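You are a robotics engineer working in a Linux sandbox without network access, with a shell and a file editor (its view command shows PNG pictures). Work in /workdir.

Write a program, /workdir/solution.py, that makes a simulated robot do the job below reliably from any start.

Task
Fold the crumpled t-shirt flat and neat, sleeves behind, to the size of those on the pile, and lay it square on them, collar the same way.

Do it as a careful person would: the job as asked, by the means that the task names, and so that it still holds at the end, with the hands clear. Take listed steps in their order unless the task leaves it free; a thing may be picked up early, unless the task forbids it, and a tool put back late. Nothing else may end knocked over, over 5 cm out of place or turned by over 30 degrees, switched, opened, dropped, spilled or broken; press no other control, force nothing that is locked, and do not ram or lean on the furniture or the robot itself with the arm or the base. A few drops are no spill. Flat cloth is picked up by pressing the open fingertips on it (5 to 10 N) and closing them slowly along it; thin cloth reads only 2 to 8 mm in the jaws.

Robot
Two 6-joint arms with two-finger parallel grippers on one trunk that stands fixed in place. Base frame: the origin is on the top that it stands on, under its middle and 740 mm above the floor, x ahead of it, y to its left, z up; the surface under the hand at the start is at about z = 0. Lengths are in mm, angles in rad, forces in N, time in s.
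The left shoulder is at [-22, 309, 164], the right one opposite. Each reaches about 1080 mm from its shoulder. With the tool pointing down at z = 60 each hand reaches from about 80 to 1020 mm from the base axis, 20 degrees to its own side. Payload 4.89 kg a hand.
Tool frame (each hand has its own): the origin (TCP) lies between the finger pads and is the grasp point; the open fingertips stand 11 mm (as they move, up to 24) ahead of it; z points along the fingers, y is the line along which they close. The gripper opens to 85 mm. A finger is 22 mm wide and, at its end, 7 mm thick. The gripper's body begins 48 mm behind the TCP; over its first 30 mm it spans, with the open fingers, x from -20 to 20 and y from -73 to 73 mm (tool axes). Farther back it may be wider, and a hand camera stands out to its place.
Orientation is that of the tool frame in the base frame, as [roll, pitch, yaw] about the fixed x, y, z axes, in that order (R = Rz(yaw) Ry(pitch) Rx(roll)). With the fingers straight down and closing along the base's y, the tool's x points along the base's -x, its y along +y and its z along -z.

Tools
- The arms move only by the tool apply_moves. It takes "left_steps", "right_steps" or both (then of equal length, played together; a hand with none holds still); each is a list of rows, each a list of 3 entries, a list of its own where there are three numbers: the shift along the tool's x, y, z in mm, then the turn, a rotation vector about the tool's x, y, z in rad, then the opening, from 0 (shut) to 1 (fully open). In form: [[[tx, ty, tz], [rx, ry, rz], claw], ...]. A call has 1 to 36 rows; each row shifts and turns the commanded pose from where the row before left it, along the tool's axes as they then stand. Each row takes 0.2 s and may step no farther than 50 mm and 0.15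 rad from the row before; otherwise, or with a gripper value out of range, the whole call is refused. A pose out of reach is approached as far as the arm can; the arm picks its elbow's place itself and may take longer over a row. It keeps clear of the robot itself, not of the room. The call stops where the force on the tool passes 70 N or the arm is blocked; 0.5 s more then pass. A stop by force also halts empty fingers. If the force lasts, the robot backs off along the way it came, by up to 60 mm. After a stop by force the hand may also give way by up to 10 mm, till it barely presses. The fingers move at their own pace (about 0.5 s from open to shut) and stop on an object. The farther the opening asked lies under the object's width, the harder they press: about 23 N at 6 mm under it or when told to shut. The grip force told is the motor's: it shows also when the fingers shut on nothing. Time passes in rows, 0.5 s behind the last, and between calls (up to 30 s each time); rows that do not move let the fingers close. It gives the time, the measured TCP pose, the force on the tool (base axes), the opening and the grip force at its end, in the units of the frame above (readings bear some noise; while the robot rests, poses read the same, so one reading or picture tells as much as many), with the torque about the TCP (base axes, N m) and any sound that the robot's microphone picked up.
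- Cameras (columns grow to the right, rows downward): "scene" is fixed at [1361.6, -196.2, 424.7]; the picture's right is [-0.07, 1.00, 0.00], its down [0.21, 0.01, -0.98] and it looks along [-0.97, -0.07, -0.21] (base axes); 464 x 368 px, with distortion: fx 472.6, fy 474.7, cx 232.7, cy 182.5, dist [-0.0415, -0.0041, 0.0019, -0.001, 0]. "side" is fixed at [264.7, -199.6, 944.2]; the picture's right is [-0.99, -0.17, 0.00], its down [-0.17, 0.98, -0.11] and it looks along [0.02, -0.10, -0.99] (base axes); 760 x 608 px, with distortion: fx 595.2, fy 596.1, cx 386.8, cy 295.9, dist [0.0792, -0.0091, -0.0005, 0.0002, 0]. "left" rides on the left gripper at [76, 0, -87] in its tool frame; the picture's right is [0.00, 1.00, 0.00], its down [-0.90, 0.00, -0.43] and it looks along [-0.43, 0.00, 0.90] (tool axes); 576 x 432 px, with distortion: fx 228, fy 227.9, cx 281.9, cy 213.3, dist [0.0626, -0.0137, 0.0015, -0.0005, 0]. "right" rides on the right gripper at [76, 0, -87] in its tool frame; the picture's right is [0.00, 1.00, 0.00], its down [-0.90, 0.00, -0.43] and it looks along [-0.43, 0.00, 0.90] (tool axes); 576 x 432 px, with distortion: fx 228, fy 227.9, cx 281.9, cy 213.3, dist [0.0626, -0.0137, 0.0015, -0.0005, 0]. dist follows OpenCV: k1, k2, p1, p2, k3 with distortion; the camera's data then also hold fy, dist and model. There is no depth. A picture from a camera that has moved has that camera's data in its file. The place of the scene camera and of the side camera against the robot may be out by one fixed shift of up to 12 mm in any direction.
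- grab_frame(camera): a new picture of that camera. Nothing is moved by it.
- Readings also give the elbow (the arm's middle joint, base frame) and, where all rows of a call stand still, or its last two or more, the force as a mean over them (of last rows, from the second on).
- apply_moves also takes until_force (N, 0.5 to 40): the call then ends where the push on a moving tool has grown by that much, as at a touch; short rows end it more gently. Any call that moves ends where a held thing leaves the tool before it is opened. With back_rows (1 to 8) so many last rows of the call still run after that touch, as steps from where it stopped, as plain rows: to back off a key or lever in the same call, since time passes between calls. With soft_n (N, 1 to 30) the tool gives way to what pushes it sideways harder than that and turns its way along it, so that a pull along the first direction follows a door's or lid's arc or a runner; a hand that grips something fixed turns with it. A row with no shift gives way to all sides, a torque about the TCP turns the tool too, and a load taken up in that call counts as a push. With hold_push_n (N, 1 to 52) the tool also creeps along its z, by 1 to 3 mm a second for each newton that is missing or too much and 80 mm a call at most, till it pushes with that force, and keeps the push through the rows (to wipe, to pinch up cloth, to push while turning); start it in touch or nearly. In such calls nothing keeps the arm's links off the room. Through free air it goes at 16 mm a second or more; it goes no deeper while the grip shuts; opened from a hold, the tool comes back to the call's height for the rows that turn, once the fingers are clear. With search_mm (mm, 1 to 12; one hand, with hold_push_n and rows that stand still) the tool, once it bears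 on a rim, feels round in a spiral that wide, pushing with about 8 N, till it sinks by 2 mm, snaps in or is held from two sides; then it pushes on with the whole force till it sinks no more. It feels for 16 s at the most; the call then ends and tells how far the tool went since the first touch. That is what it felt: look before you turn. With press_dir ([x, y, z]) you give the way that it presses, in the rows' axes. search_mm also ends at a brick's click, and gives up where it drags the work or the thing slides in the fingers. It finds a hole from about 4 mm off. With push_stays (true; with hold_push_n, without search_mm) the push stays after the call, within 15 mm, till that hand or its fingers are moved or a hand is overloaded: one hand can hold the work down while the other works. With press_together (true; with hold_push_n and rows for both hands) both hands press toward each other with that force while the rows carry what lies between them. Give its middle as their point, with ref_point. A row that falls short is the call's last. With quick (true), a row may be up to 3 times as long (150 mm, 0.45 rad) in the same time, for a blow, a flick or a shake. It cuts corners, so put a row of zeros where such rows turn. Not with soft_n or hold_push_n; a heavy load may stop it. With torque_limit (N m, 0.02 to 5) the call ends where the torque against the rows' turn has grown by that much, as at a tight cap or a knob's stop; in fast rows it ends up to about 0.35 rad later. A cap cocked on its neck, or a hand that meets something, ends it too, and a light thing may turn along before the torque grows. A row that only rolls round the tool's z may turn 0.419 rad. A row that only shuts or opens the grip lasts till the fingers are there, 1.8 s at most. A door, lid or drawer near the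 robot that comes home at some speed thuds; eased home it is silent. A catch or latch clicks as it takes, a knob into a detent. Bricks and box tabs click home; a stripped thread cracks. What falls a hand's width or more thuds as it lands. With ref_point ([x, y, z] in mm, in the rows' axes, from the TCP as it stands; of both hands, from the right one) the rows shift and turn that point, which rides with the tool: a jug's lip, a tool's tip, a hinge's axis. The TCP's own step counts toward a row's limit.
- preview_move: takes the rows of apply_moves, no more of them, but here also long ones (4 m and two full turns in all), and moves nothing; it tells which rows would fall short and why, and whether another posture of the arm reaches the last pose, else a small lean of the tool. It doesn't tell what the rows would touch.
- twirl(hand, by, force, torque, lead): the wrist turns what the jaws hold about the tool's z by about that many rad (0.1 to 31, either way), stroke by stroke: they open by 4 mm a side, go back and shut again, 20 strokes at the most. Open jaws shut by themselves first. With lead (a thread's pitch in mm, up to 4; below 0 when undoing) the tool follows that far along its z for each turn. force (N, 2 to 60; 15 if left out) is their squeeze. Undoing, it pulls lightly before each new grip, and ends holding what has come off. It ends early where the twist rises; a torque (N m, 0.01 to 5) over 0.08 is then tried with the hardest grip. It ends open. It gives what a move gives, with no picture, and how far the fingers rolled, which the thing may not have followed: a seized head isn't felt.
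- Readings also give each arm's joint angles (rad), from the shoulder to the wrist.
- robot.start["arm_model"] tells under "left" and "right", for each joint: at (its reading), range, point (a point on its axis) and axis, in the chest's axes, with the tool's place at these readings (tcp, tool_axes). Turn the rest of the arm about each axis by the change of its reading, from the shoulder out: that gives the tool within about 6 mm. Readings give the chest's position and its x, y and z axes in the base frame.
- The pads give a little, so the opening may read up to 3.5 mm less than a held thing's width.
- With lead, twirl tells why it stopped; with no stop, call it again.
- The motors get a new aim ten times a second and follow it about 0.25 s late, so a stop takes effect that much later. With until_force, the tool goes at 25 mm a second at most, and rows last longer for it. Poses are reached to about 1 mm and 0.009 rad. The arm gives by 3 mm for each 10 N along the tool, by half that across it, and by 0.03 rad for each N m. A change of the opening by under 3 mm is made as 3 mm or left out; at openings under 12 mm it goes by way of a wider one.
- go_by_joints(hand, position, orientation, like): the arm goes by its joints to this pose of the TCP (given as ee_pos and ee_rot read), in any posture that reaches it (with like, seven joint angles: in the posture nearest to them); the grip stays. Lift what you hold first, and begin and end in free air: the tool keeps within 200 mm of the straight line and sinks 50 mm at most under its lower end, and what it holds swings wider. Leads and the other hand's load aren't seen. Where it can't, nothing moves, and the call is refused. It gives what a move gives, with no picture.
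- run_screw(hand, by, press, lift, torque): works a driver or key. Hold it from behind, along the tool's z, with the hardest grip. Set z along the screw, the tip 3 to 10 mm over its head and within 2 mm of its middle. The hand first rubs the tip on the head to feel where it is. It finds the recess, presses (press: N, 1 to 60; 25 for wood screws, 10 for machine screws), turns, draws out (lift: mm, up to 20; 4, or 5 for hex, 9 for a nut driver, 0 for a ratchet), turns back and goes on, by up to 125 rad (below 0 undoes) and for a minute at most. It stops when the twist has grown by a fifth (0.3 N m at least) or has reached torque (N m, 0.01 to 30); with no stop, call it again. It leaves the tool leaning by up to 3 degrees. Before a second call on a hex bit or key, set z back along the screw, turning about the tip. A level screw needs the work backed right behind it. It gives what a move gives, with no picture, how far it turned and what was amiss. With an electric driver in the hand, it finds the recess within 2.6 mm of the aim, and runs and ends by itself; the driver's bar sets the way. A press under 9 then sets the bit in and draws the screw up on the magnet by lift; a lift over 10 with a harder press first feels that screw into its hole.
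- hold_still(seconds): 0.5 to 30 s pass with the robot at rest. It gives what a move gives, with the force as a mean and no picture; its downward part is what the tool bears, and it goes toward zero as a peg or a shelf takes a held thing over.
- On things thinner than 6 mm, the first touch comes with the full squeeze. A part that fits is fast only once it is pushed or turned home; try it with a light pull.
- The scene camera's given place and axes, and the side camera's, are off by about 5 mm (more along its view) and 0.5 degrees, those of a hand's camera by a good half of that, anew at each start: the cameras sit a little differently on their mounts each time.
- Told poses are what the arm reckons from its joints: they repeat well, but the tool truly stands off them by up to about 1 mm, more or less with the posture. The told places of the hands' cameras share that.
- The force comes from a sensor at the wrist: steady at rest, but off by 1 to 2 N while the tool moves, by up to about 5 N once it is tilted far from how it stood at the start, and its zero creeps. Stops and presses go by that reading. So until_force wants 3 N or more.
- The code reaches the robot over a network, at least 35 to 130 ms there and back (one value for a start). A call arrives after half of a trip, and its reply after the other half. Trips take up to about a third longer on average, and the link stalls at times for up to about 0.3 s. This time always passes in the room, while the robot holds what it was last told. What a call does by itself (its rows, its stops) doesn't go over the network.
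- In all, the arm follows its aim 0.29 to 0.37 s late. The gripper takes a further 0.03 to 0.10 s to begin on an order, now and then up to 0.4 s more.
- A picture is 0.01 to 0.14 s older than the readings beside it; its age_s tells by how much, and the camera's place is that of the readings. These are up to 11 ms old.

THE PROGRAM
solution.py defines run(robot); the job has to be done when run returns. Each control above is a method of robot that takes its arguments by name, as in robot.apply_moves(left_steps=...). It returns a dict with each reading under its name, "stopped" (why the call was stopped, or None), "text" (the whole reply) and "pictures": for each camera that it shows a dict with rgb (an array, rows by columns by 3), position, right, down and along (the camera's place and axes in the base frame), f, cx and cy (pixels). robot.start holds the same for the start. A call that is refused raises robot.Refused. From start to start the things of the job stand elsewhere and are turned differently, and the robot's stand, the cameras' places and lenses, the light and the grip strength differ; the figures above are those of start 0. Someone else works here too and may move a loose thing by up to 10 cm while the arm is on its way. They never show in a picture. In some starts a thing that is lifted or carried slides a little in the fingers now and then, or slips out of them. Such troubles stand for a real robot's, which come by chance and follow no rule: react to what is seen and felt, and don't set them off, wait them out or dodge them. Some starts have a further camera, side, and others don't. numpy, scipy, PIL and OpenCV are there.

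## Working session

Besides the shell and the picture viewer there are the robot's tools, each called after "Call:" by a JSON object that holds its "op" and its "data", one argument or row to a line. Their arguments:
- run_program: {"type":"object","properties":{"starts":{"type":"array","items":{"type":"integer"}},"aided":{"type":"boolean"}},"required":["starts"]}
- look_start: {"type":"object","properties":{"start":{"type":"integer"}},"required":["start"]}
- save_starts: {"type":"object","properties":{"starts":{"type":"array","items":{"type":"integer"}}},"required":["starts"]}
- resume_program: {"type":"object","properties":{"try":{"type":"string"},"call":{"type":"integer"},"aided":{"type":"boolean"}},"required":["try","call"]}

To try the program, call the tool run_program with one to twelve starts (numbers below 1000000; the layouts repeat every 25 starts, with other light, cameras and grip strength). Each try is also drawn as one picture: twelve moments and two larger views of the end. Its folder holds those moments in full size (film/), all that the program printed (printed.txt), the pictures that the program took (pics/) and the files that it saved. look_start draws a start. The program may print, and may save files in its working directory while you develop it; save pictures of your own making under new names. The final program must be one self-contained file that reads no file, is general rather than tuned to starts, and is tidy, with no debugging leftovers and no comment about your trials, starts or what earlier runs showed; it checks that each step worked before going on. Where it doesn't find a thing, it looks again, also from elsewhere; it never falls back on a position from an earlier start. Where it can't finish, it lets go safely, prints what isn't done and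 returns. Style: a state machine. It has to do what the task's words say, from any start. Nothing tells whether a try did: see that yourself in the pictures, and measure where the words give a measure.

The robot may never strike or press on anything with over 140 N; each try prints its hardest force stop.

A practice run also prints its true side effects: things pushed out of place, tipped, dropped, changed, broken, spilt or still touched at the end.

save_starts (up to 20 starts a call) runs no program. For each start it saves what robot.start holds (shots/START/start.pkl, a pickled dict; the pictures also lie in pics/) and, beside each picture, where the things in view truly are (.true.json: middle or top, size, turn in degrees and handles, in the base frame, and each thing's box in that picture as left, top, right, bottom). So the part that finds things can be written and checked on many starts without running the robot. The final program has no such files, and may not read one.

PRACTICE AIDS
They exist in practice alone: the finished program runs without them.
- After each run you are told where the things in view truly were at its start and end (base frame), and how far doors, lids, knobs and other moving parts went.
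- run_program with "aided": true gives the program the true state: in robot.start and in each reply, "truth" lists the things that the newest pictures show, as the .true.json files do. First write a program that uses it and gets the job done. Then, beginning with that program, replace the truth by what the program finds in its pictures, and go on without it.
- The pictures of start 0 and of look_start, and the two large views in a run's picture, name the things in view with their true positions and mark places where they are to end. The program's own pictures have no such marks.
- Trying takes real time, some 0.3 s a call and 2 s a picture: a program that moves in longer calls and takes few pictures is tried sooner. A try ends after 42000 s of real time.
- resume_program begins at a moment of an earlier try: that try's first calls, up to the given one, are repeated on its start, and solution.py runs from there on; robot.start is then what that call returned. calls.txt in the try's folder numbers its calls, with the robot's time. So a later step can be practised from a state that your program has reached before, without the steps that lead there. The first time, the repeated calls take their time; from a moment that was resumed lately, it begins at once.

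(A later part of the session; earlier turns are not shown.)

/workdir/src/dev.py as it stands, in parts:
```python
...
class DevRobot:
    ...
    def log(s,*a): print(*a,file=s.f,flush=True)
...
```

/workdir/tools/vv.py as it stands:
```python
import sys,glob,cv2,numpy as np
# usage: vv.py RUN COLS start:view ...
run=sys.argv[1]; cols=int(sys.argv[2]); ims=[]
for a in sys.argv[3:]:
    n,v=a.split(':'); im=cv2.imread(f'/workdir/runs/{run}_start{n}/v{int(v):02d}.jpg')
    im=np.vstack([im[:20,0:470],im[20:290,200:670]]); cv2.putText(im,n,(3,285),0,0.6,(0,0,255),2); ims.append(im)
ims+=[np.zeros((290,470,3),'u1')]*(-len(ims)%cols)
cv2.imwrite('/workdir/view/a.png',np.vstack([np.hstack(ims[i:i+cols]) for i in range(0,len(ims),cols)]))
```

```bash
cd /workdir && cat > tools/sm.sh <<'EOF'
#!/bin/bash
# usage: sm.sh RUN starts...
run=$1; shift
for n in "$@"; do echo "== $n"; grep -v '^#\|^--\|text:\|^Tue\|^Wed\|halves\|  pile\|FINAL' runs/${run}_start$n/log.txt | cut -c1-150; grep STOP runs/${run}_start$n/log.txt | grep -v find_pile | head -4 | sed 's/\[ *[0-9]*\] //; s/F\[[^]]*\]//g' | cut -c1-170; done
EOF
chmod +x tools/sm.sh; tools/sm.sh 021 50 51 52 53 54 55 56 58 59 60 61 62
```

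```text
== 50
layout 0 0.4 45.0 46.0
   1 t=13.0 survey>draw_out
   2 t=37.7 take_tail>spread
   3 t=52.9 survey>draw_out mis 0.23 lw False up None
   4 t=72.7 take_tail>spread
   5 t=87.2 survey>take_side mis 0.30 lw False up None
   6 t=112.1 survey>take_side mis 0.26 lw True up True fr True 18 cr [213. 144.]
   7 t=132.8 survey>fold_far_side mis 0.15 lw True up False fr False 5 cr [120. 136.]
   8 t=164.6 take_hem>fold_across w 267 l 674 bulge 21 mis 3.4 at [[ 319. -461.]] 84.4
   9 t=176.7 fold_across>take_packet
   10 t=201.9 take_packet>take_packet w 284 l 335 bulge 23 mis 5.4 at [[ 343. -161.]] 84.0
   11 t=211.3 survey>draw_out
END Enough()
#95 t=203.0 take_packet n=16  L[430 -282 166] w36.1  R[189 -235 163] w36.1  STOP stopped in row 2 (left hand): the arm was blocked (arm near the other arm); the commanded
== 51
layout 1 0.4 0.0 42.0
   1 t=12.5 survey>draw_out
   2 t=40.3 take_tail>spread
   3 t=56.0 survey>draw_out mis 0.25 lw False up None
   4 t=86.3 take_tail>spread
   5 t=103.2 survey>survey mis 0.39 lw False up None
   6 t=106.0 survey>draw_out mis 0.15 lw False up None
   7 t=131.7 take_tail>spread
   8 t=147.6 survey>take_side mis 0.31 lw False up None
   9 t=172.2 survey>take_side mis 0.13 lw True up True fr True 15 cr [234. 147.]
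   10 t=198.2 survey>take_side mis 0.16 lw True up False fr False 3 cr [179. 142.]
END Enough()
== 52
layout 2 0.55 48.0 40.0
   1 t=12.0 survey>draw_out
   2 t=31.2 take_tail>spread
   3 t=46.2 survey>draw_out mis 0.33 lw False up None
   4 t=77.3 take_tail>spread
   5 t=100.1 take_tail>spread
   6 t=129.0 take_tail>spread
   7 t=144.2 survey>take_side mis 0.39 lw False up None
   8 t=167.3 survey>take_side mis 0.12 lw True up True fr True 14 cr [201. 150.]
   9 t=188.6 survey>fold_far_side mis 0.15 lw True up False fr False 5 cr [135. 142.]
   10 t=241.1 take_hem>fold_across w 264 l 671 bulge 17 mis 3.9 at [[ 308. -467.]] 82.3
   11 t=251.5 fold_across>take_packet
   12 t=277.4 take_packet>stack w 296 l 340 bulge 8 mis 3.9 at [[ 364. -160.]] 90.2
END Enough()
#36 t=78.6 spread n=9  L[540 -232 192] w0.0  R[437 -511 458] w3.2  STOP stopped in row 3 (left hand): the held thing left the tool; the commanded pose is now the 
#47 t=107.7 spread n=1  L[604 16 566] w0.0  R[599 -714 569] w2.9  STOP stopped in row 1 (left hand): the held thing left the tool; the commanded pose is now the 
== 53
layout 3 0.4 45.0 46.0
   1 t=12.4 survey>draw_out
   2 t=41.9 take_tail>spread
   3 t=57.3 survey>draw_out mis 0.27 lw False up None
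   4 t=87.7 take_tail>spread
   5 t=106.7 survey>survey mis 0.79 lw False up None
   6 t=109.6 survey>draw_out mis 0.73 lw False up None
   7 t=129.2 take_tail>spread
   8 t=144.9 survey>draw_out mis 0.20 lw False up None
   9 t=174.3 take_tail>spread
   10 t=188.9 survey>survey mis 0.50 lw False up None
   11 t=191.8 survey>draw_out mis 0.34 lw False up None
END Enough()
== 54
layout 4 0.4 0.0 42.0
   1 t=12.6 survey>draw_out
   2 t=32.2 take_tail>spread
   3 t=48.0 survey>draw_out mis 0.36 lw False up None
   4 t=68.5 take_tail>spread
   5 t=87.2 survey>survey mis 0.76 lw False up None
   6 t=90.1 survey>draw_out mis 0.55 lw False up None
   7 t=120.3 take_tail>spread
   8 t=136.3 survey>take_side mis 0.27 lw False up None
   9 t=158.2 survey>take_side mis 0.37 lw True up True fr True 16 cr [141. 138.]
   10 t=181.9 survey>fold_far_side mis 0.16 lw True up False fr False 3 cr [151. 132.]
   11 t=230.2 take_hem>fold_across w 270 l 674 bulge 17 mis 2.7 at [[ 307. -443.]] 82.9
   12 t=240.9 fold_across>take_packet
   13 t=269.9 take_packet>stack w 311 l 335 bulge 6 mis 3.7 at [[ 382. -165.]] 88.2
== 55
layout 5 0.55 48.0 40.0
   1 t=14.1 survey>draw_out
   2 t=38.9 take_tail>spread
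   3 t=54.4 survey>draw_out mis 0.28 lw False up None
   4 t=79.5 take_tail>spread
   5 t=93.3 survey>take_side mis 0.26 lw False up None
   6 t=113.2 survey>take_side mis 0.16 lw True up True fr True 12 cr [182. 143.]
   7 t=138.7 survey>fold_far_side mis 0.13 lw True up False fr False 4 cr [148. 142.]
   8 t=171.3 take_hem>fold_across w 278 l 673 bulge 31 mis 4.0 at [[ 320. -469.]] 85.9
   9 t=183.1 fold_across>take_packet
   10 t=206.2 take_packet>stack w 304 l 349 bulge 25 mis 5.3 at [[ 359. -156.]] 87.4
== 56
layout 6 0.4 45.0 46.0
   1 t=12.6 survey>draw_out
   2 t=37.8 take_tail>spread
   3 t=54.6 survey>draw_out mis 0.27 lw False up None
   4 t=85.2 take_tail>spread
   5 t=103.0 survey>survey mis 0.58 lw False up None
   6 t=105.9 survey>draw_out mis 0.43 lw False up None
   7 t=136.7 take_tail>spread
   8 t=157.7 take_tail>spread
   9 t=174.8 survey>take_side mis 0.33 lw False up None
   10 t=206.5 survey>take_side mis 0.11 lw True up True fr True 14 cr [213. 151.]
END Enough()
#57 t=138.3 spread n=9  L[508 -226 186] w0.0  R[435 -507 457] w2.8  STOP stopped in row 3 (left hand): the held thing left the tool; the commanded pose is now the 
== 58
layout 8 0.55 48.0 40.0
   1 t=12.8 survey>draw_out
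   2 t=32.4 take_tail>spread
   3 t=48.4 survey>draw_out mis 0.29 lw False up None
   4 t=74.6 take_tail>spread
   5 t=96.3 take_tail>spread
   6 t=112.9 survey>take_side mis 0.41 lw False up None
   7 t=133.6 survey>draw_out mis 0.47 lw False up None
   8 t=157.5 take_tail>spread
   9 t=176.6 survey>survey mis 0.54 lw False up None
   10 t=179.4 survey>draw_out mis 0.52 lw False up None
END Enough()
#36 t=76.0 spread n=9  L[499 -241 216] w0.0  R[441 -512 458] w3.3  STOP stopped in row 4 (left hand): the held thing left the tool; the commanded pose is now the 
== 59
layout 9 0.4 45.0 46.0
   1 t=12.5 survey>draw_out
   2 t=36.7 take_tail>spread
   3 t=54.2 survey>draw_out mis 0.37 lw False up None
   4 t=80.5 take_tail>spread
   5 t=95.7 survey>survey mis 0.73 lw False up None
   6 t=98.6 survey>draw_out mis 0.52 lw False up None
   7 t=123.2 take_tail>spread
   8 t=142.2 survey>survey mis 0.72 lw False up None
   9 t=145.1 survey>draw_out mis 0.18 lw False up None
   10 t=170.8 take_tail>spread
   11 t=186.9 survey>take_side mis 0.26 lw False up None
END Enough()
== 60
layout 10 0.4 0.0 42.0
   1 t=12.6 survey>draw_out
   2 t=43.0 take_tail>spread
   3 t=60.3 survey>draw_out mis 0.26 lw False up None
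   4 t=83.0 take_tail>spread
   5 t=103.0 survey>survey mis 0.67 lw False up None
   6 t=105.9 survey>draw_out mis 0.42 lw False up None
   7 t=127.6 take_tail>spread
   8 t=143.2 survey>take_side mis 0.26 lw False up None
   9 t=165.8 survey>draw_out mis 0.72 lw False up None
   10 t=185.2 survey>draw_out mis 0.30 lw True up None fr True 15 cr [195. 145.]
END Enough()
== 61
layout 11 0.55 48.0 40.0
   1 t=13.1 survey>draw_out
   2 t=34.5 take_tail>spread
   3 t=51.6 survey>draw_out mis 0.30 lw False up None
   4 t=71.8 take_tail>spread
   5 t=87.8 survey>take_side mis 0.31 lw False up None
   6 t=115.1 survey>draw_out mis 0.94 lw False up None
   7 t=141.2 take_tail>spread
   8 t=157.1 survey>draw_out mis 0.49 lw False up None
   9 t=182.2 take_tail>spread
   10 t=199.5 survey>take_side mis 0.49 lw False up None
END Enough()
== 62
layout 12 0.4 45.0 46.0
   1 t=11.8 survey>draw_out
   2 t=35.8 take_tail>spread
   3 t=51.0 survey>draw_out mis 0.36 lw False up None
   4 t=76.1 take_tail>spread
   5 t=92.3 survey>survey mis 1.05 lw False up None
   6 t=95.3 survey>draw_out mis 0.89 lw False up None
   7 t=115.2 take_tail>spread
   8 t=130.2 survey>draw_out mis 0.25 lw False up None
   9 t=160.1 take_tail>spread
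   10 t=175.3 survey>take_side mis 0.55 lw False up None
   11 t=196.0 survey>take_side mis 0.19 lw True up True fr True 13 cr [185. 148.]
END Enough()
```

```bash
cd /workdir && python3 tools/vv.py 021 4 50:4 50:5 55:4 55:5 51:4 51:6 53:4 53:6 54:4 54:6 56:4 56:6 59:4 59:6 60:4 60:6 62:4 62:6 61:4 61:5
```

```text
(no output)
```

View /workdir/view/a.png

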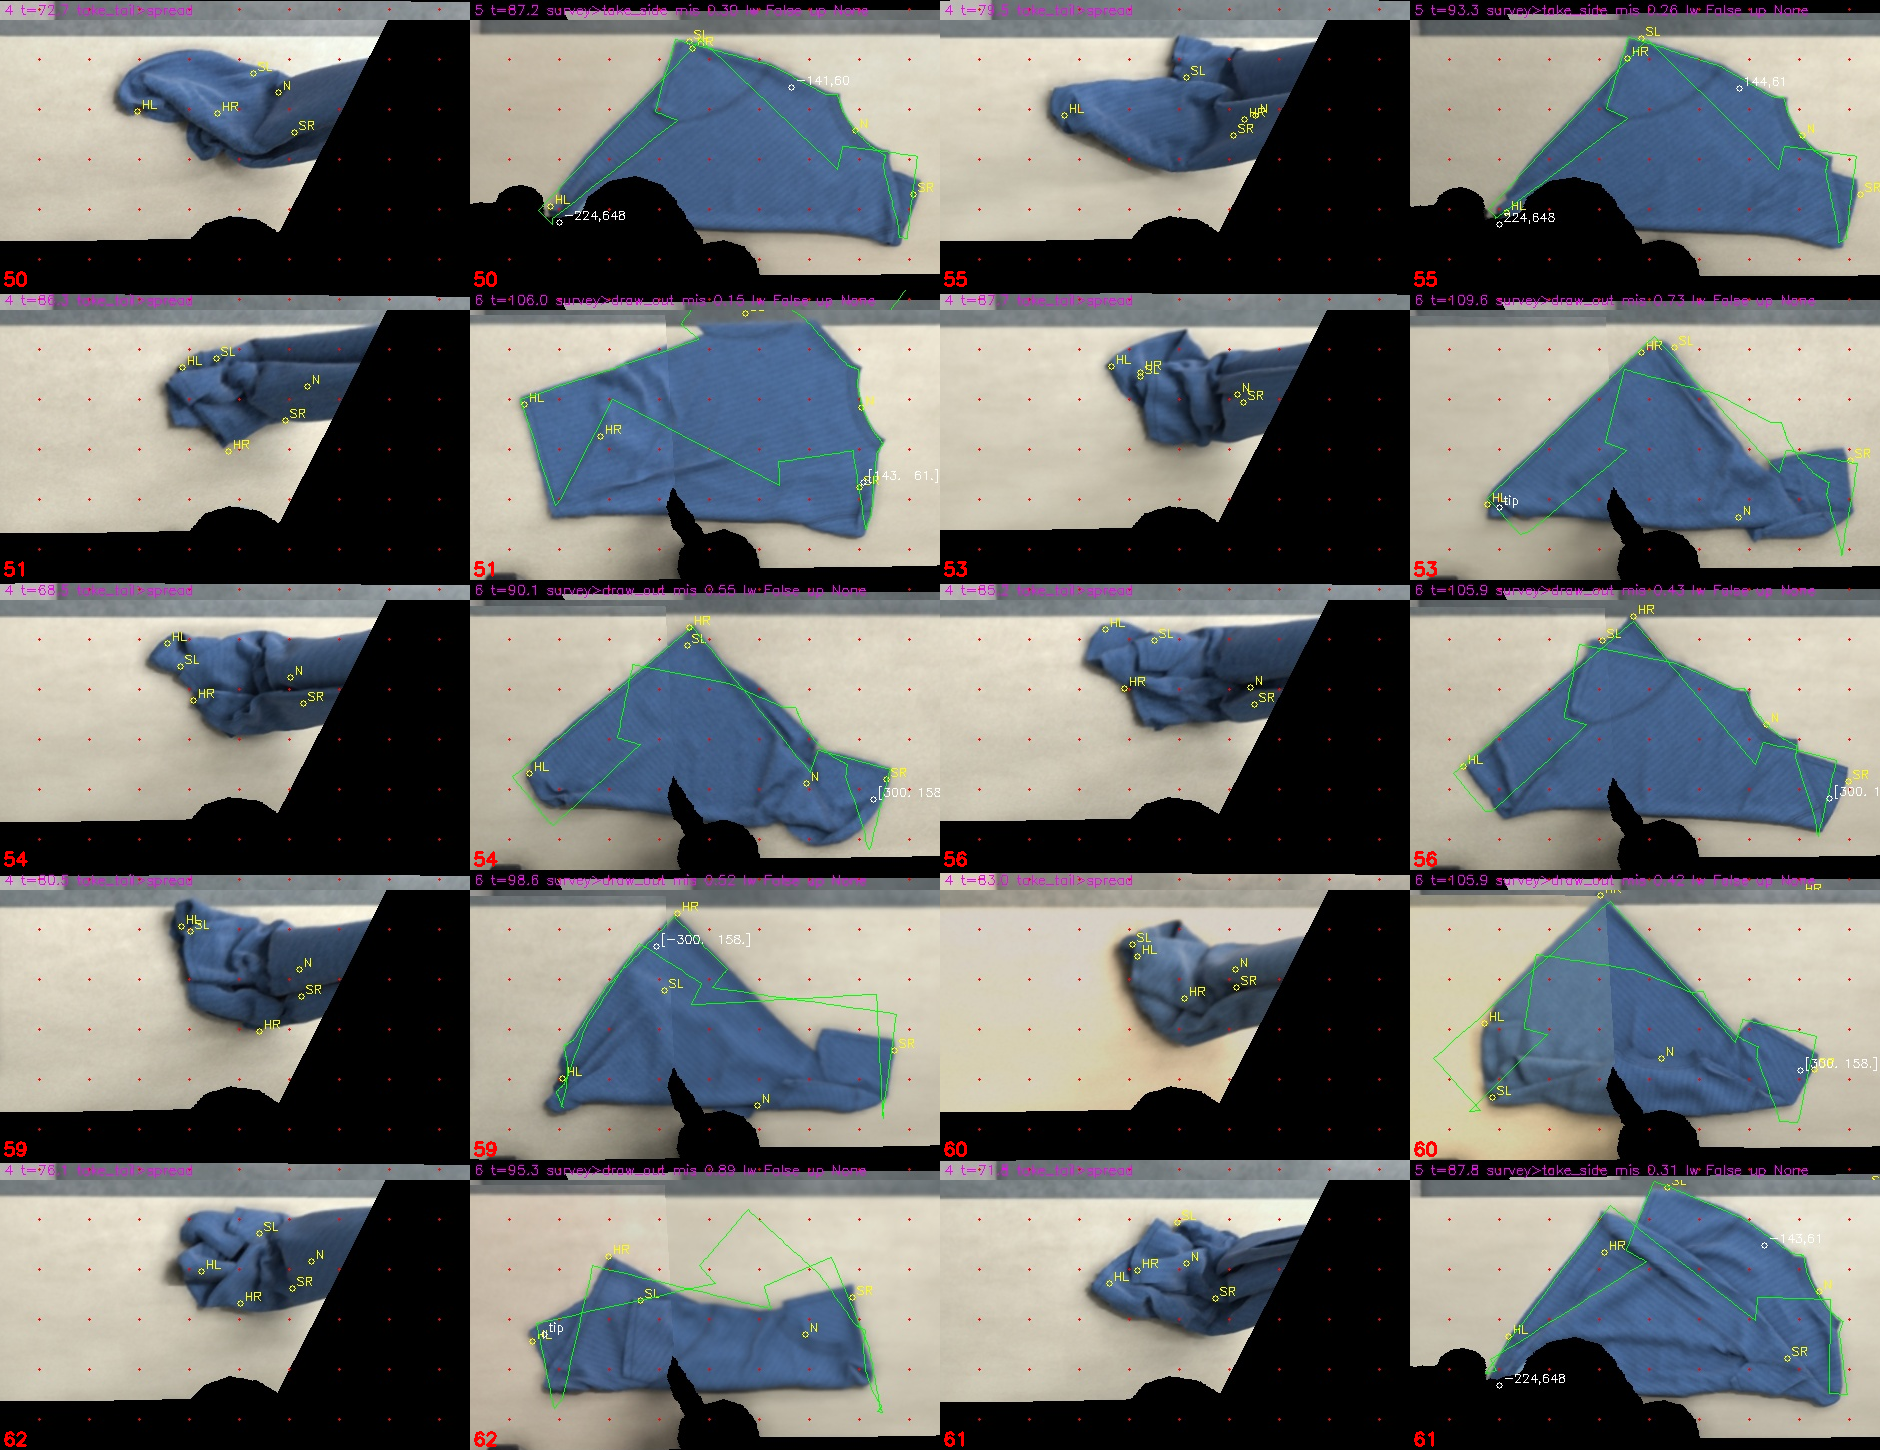

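```bash
cd /workdir && python3 tools/vv.py 021 4 50:6 50:7 50:8 50:9 55:6 55:7 55:8 55:9 52:8 52:9 52:10 52:11 54:9 54:10 54:11 54:12 && cp view/a.png view/b.png && python3 - <<'EOF'
import cv2,numpy as np
ims=[cv2.imread(f'/workdir/runs/021_start{n}/v{v:02d}.jpg') for n,v in ((50,10),(55,10),(52,12),(54,13))]
ims=[cv2.resize(im[20:270,200:440],None,fx=1.95,fy=1.95,interpolation=cv2.INTER_CUBIC) for im in ims]
row=np.hstack(ims); b=cv2.imread('/workdir/view/b.png'); row=np.pad(row,((0,0),(0,b.shape[1]-row.shape[1]),(0,0)))
cv2.imwrite('/workdir/view/a.png',np.vstack([b,row]))
EOF
```

```text
(no output)
```

View /workdir/view/a.png

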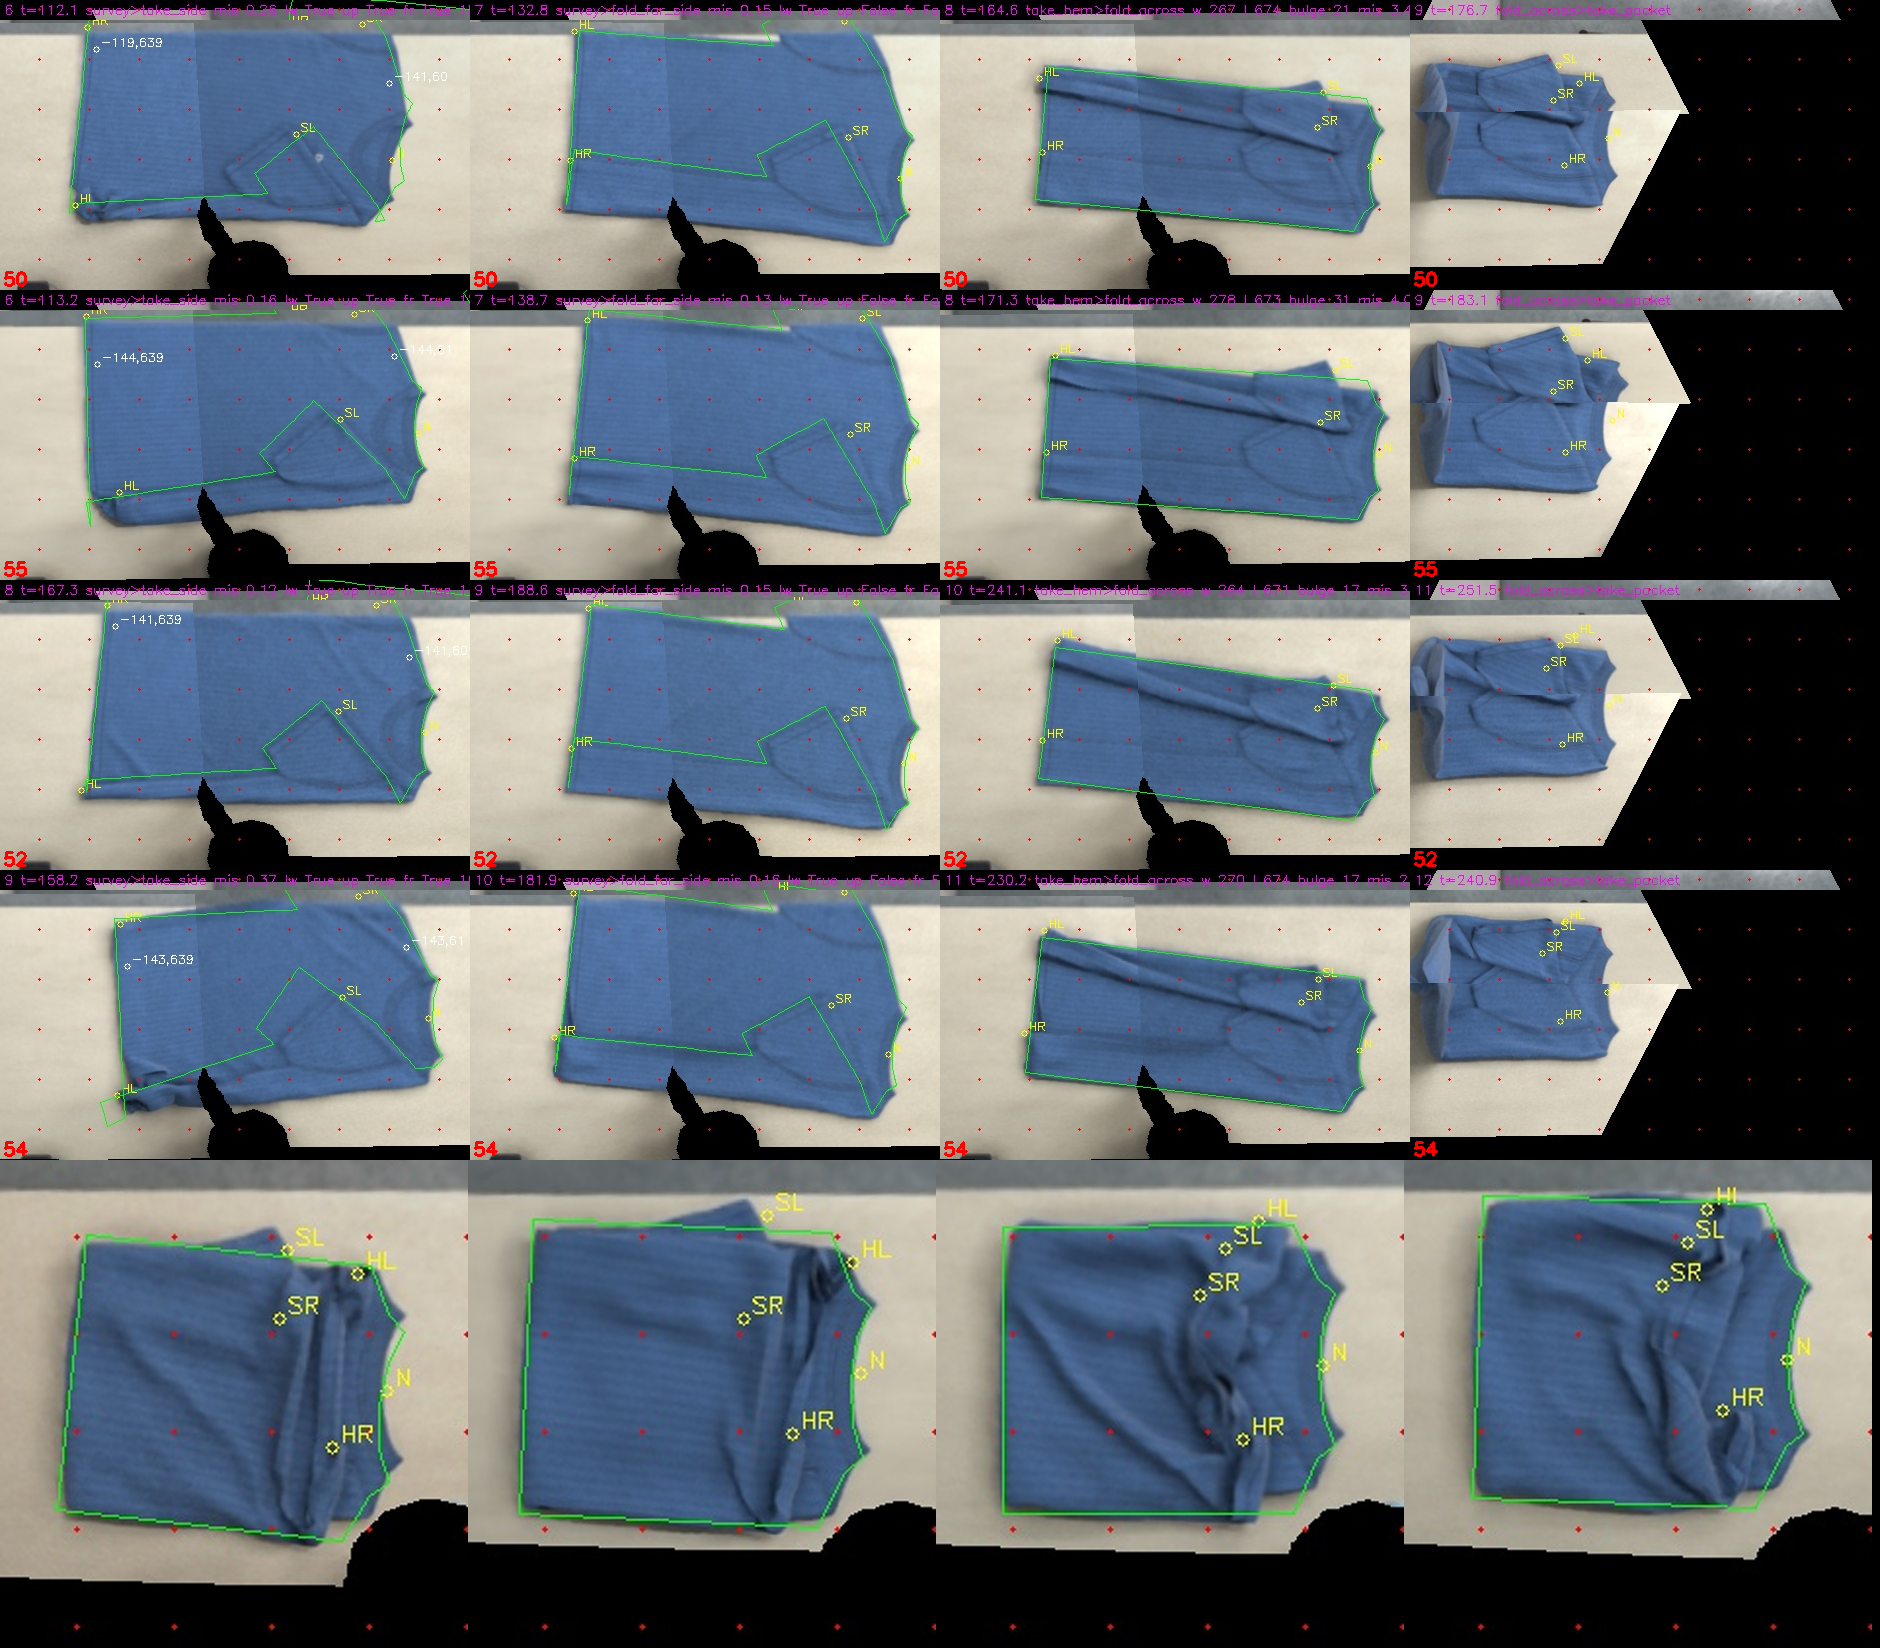

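```bash
cd /workdir && for n in 55 52; do echo == $n; awk '/-- fold_far_side/{c=1} c' runs/021_start$n/log.txt | grep -v 'pic \|text' | sed 's/\[ *[0-9]*\] //' | cut -c1-150; done; ls runs/021_start55/*.pkl | tail -24 | xargs -n1 basename | tr '\n' ' '
```

```text
== 55
-- fold_far_side at call 60
#61 t=142.6 fold_far_side n=11  L[527 -175 28] w35.6 F[-0.2 -0.5 0.6] R[522 -716 27] w35.6 F[0.3 -0.8 0.5] 
#62 t=146.2 fold_far_side n=9 push L[528 -175 26] w2.8 F[0.7 -0.3 5.9] R[523 -717 26] w1.9 F[-1.4 1.0 7.0] 
#63 t=147.9 fold_far_side n=5  L[528 -175 26] w2.8 F[1.0 -0.2 6.2] R[515 -712 26] w41.2 F[-0.3 -0.2 -0.1] 
#64 t=151.4 fold_far_side n=9 push L[528 -175 26] w2.8 F[0.6 -0.4 5.6] R[516 -712 26] w3.1 F[0.7 -1.1 6.9] 
#65 t=154.1 fold_far_side n=10  L[443 -159 35] w2.5 F[0.3 -1.1 1.8] R[340 -700 34] w3.7 F[-0.8 -0.7 0.3] 
#69 t=155.5 fold_far_side n=1  L[443 -159 35] w35.6 F[0.3 -0.6 1.2] R[340 -700 34] w35.3 F[-0.6 -1.3 0.7] 
-- take_hem at call 69
#70 t=158.6 take_hem n=11  L[298 -79 556] w35.6 F[0.2 0.0 0.2] R[327 -578 556] w35.6 F[-0.3 0.5 -0.1] 
#73 t=163.6 take_hem n=19  L[467 -163 29] w35.6 F[0.0 0.5 5.9] R[220 -142 27] w35.6 F[-0.4 -0.2 4.1] 
#74 t=171.3 take_hem n=9 push L[467 -164 30] w7.8 F[-1.0 0.6 7.2] R[220 -142 28] w7.1 F[0.4 -0.9 7.1] 
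   8 t=171.3 take_hem>fold_across w 278 l 673 bulge 31 mis 4.0 at [[ 320. -469.]] 85.9
-- fold_across at call 74
#75 t=176.8 fold_across n=19  L[519 42 307] w5.9 F[-0.5 -0.2 -0.2] R[264 40 309] w6.8 F[-0.3 0.5 -0.6] 
#78 t=180.9 fold_across n=15  L[473 -276 42] w6.5 F[-0.3 -1.0 3.9] R[222 -231 42] w6.8 F[0.9 -0.3 1.8] 
#82 t=183.1 fold_across n=1  L[472 -276 39] w35.3 F[-0.5 -0.5 1.1] R[222 -231 41] w36.0 F[-0.2 0.2 0.3] 
   9 t=183.1 fold_across>take_packet
-- take_packet at call 82
#83 t=187.4 take_packet n=17  L[367 -147 446] w35.3 F[0.0 -0.6 -0.4] R[428 -620 329] w36.0 F[-0.8 -0.2 0.4] 
#84 t=190.0 take_packet n=5  L[372 284 527] w35.3 F[0.3 -0.6 -0.1] R[428 -620 329] w36.0 F[-0.9 0.1 0.3] 
#86 t=192.9 take_packet n=5  L[387 -146 528] w35.3 F[0.6 -0.2 0.9] R[428 -620 329] w36.0 F[-0.9 0.1 -0.2] 
#88 t=197.9 take_packet n=20  L[473 -286 31] w44.0 F[-0.3 0.2 6.8] R[216 -249 31] w43.7 F[0.1 0.4 7.8] 
#89 t=206.2 take_packet n=10 push L[473 -286 33] w8.1 F[-0.4 0.9 6.8] R[217 -249 33] w6.8 F[1.8 0.0 5.2] 
   10 t=206.2 take_packet>stack w 304 l 349 bulge 25 mis 5.3 at [[ 359. -156.]] 87.4
   pile [[344. 299.]] 0.6 282 367 top 38.3 edge 548.0
-- stack at call 89
#90 t=214.5 stack n=32  L[540 433 354] w7.1 F[-0.1 0.1 0.2] R[543 169 359] w4.7 F[-0.8 -0.3 -0.9] 
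#94 t=219.4 stack n=20  L[261 430 75] w7.1 F[1.9 0.6 1.7] R[265 166 78] w4.7 F[1.6 0.3 -0.2] 
#98 t=220.8 stack n=1  L[260 430 75] w21.1 F[-0.4 1.0 1.4] R[265 166 78] w21.7 F[0.5 0.3 0.1] 
#99 t=222.5 stack n=5  L[213 429 74] w21.7 F[1.7 1.1 1.0] R[216 165 78] w21.7 F[1.0 0.3 -0.5] 
-- inspect at call 102
#103 t=225.8 inspect n=11  L[361 278 526] w21.1 F[-0.6 -0.3 0.0] R[468 -151 330] w21.7 F[0.1 -0.1 0.1] 
FINAL {'name': 'blue work t-shirt', 'centre': [485.0, 308.0, -65.0], 'corners': [[592.0, 160.0, -271.0], [578.0, 484.0, -210.0], [207.0, 452.0, 46.0],
Tue Dec 29 18:04:52 2026
== 52
-- fold_far_side at call 83
#84 t=192.6 fold_far_side n=11  L[527 -180 27] w36.0 F[-0.3 -0.1 0.6] R[527 -712 27] w35.5 F[-0.1 0.7 1.0] 
#85 t=200.6 fold_far_side n=9 push L[528 -180 26] w3.5 F[-1.5 1.3 8.1] R[527 -712 27] w2.4 F[-0.1 1.5 6.8] 
#86 t=202.3 fold_far_side n=5  L[528 -180 26] w3.5 F[-1.6 1.4 8.4] R[522 -709 26] w41.3 F[0.1 0.3 0.8] 
#87 t=205.8 fold_far_side n=9 push L[528 -180 26] w3.5 F[-1.4 1.4 8.5] R[522 -709 26] w3.2 F[0.1 0.6 6.4] 
#88 t=208.5 fold_far_side n=10  L[440 -162 34] w3.2 F[-0.8 -0.2 0.6] R[310 -688 35] w3.2 F[-0.4 -0.6 0.1] 
#92 t=209.9 fold_far_side n=1  L[440 -162 35] w35.2 F[-0.5 0.4 0.0] R[310 -688 35] w35.2 F[0.4 -1.3 1.1] 
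-- take_hem at call 92
#93 t=213.0 take_hem n=11  L[298 -75 556] w35.2 F[0.0 0.1 0.2] R[330 -579 556] w35.2 F[-0.1 0.3 -0.3] 
#96 t=218.2 take_hem n=20  L[476 -172 29] w35.5 F[-0.5 0.3 8.6] R[232 -140 28] w35.5 F[-0.6 0.3 5.6] 
#97 t=226.7 take_hem n=9 push L[476 -172 31] w2.9 F[-0.4 -1.2 7.3] R[232 -140 29] w7.7 F[1.2 0.0 7.0] 
#98 t=228.6 take_hem n=5  L[468 -175 32] w40.8 F[0.2 0.2 1.9] R[232 -140 29] w7.7 F[1.4 0.0 7.2] 
#99 t=231.7 take_hem n=9 push L[468 -176 30] w1.9 F[0.0 -1.4 6.9] R[232 -140 29] w7.7 F[1.2 0.3 7.0] 
#100 t=233.4 take_hem n=5  L[460 -180 30] w46.4 F[0.4 0.3 1.9] R[232 -140 29] w7.7 F[1.4 -0.1 7.0] 
#101 t=241.1 take_hem n=10 push L[460 -180 30] w8.3 F[0.0 1.0 8.9] R[232 -140 29] w7.7 F[1.2 0.0 6.9] 
   10 t=241.1 take_hem>fold_across w 264 l 671 bulge 17 mis 3.9 at [[ 308. -467.]] 82.3
-- fold_across at call 101
#102 t=246.1 fold_across n=20  L[509 42 304] w3.5 F[0.0 0.4 -0.5] R[272 39 308] w4.8 F[0.2 1.3 0.0] 
#105 t=250.0 fold_across n=14  L[472 -261 38] w3.5 F[-0.8 0.9 2.5] R[236 -240 41] w5.1 F[0.5 2.3 3.3] 
#109 t=251.5 fold_across n=1  L[472 -261 38] w35.5 F[-0.1 -0.3 0.1] R[236 -240 40] w36.0 F[-0.3 1.3 1.1] 
   11 t=251.5 fold_across>take_packet
-- take_packet at call 109
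#110 t=255.7 take_packet n=16  L[364 -143 444] w35.5 F[0.2 -0.1 -0.3] R[427 -621 328] w36.0 F[0.1 0.7 0.0] 
#111 t=257.4 take_packet n=5  L[364 292 521] w35.5 F[0.1 -0.2 0.2] R[427 -621 328] w36.0 F[-0.1 0.5 0.4] 
#113 t=259.6 take_packet n=5  L[384 -147 532] w35.5 F[0.0 0.2 0.3] R[427 -621 328] w36.0 F[0.4 0.6 0.7] 
#115 t=264.5 take_packet n=19  L[496 -258 35] w42.9 F[-0.1 -0.1 0.5] R[234 -243 31] w44.5 F[-0.4 3.8 11.4] 
#116 t=277.4 take_packet n=10 push L[497 -258 29] w8.3 F[-1.2 1.7 6.9] R[234 -244 33] w8.0 F[-0.8 0.5 7.2] 
   12 t=277.4 take_packet>stack w 296 l 340 bulge 8 mis 3.9 at [[ 364. -160.]] 90.2
   pile [[352. 293.]] 0.7 276 361 top 39.0 edge 546.0
-- stack at call 116
#117 t=284.4 stack n=31  L[544 433 322] w4.8 F[-0.5 0.0 -0.1] R[549 160 330] w7.2 F[-0.2 0.5 -0.7] 
#121 t=289.3 stack n=19  L[296 425 80] w4.8 F[1.1 0.4 2.0] R[299 158 78] w6.7 F[1.1 3.0 0.8] 
#125 t=290.7 stack n=1  L[296 424 80] w20.8 F[0.2 0.2 1.8] R[299 158 78] w21.1 F[0.0 3.1 0.9] 
END Enough()
Tue Dec 29 18:25:16 2026
p015_fold_far_side_right.pkl p016_fold_far_side_left.pkl p017_fold_far_side_scene.pkl p018_take_hem_left.pkl p019_take_hem_right.pkl p020_fold_across_left.pkl p021_fold_across_right.pkl p022_fold_across_right.pkl p023_fold_across_left.pkl p024_fold_across_scene.pkl p025_take_packet_left.pkl p026_take_packet_left.pkl p027_stack_right.pkl p028_stack_left.pkl p029_stack_scene.pkl p030_stack_right.pkl p031_stack_left.pkl p032_stack_scene.pkl p033_stack_right.pkl p034_stack_left.pkl p035_stack_scene.pkl p036_inspect_left.pkl p037_inspect_right.pkl p038_inspect_scene.pkl 
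```

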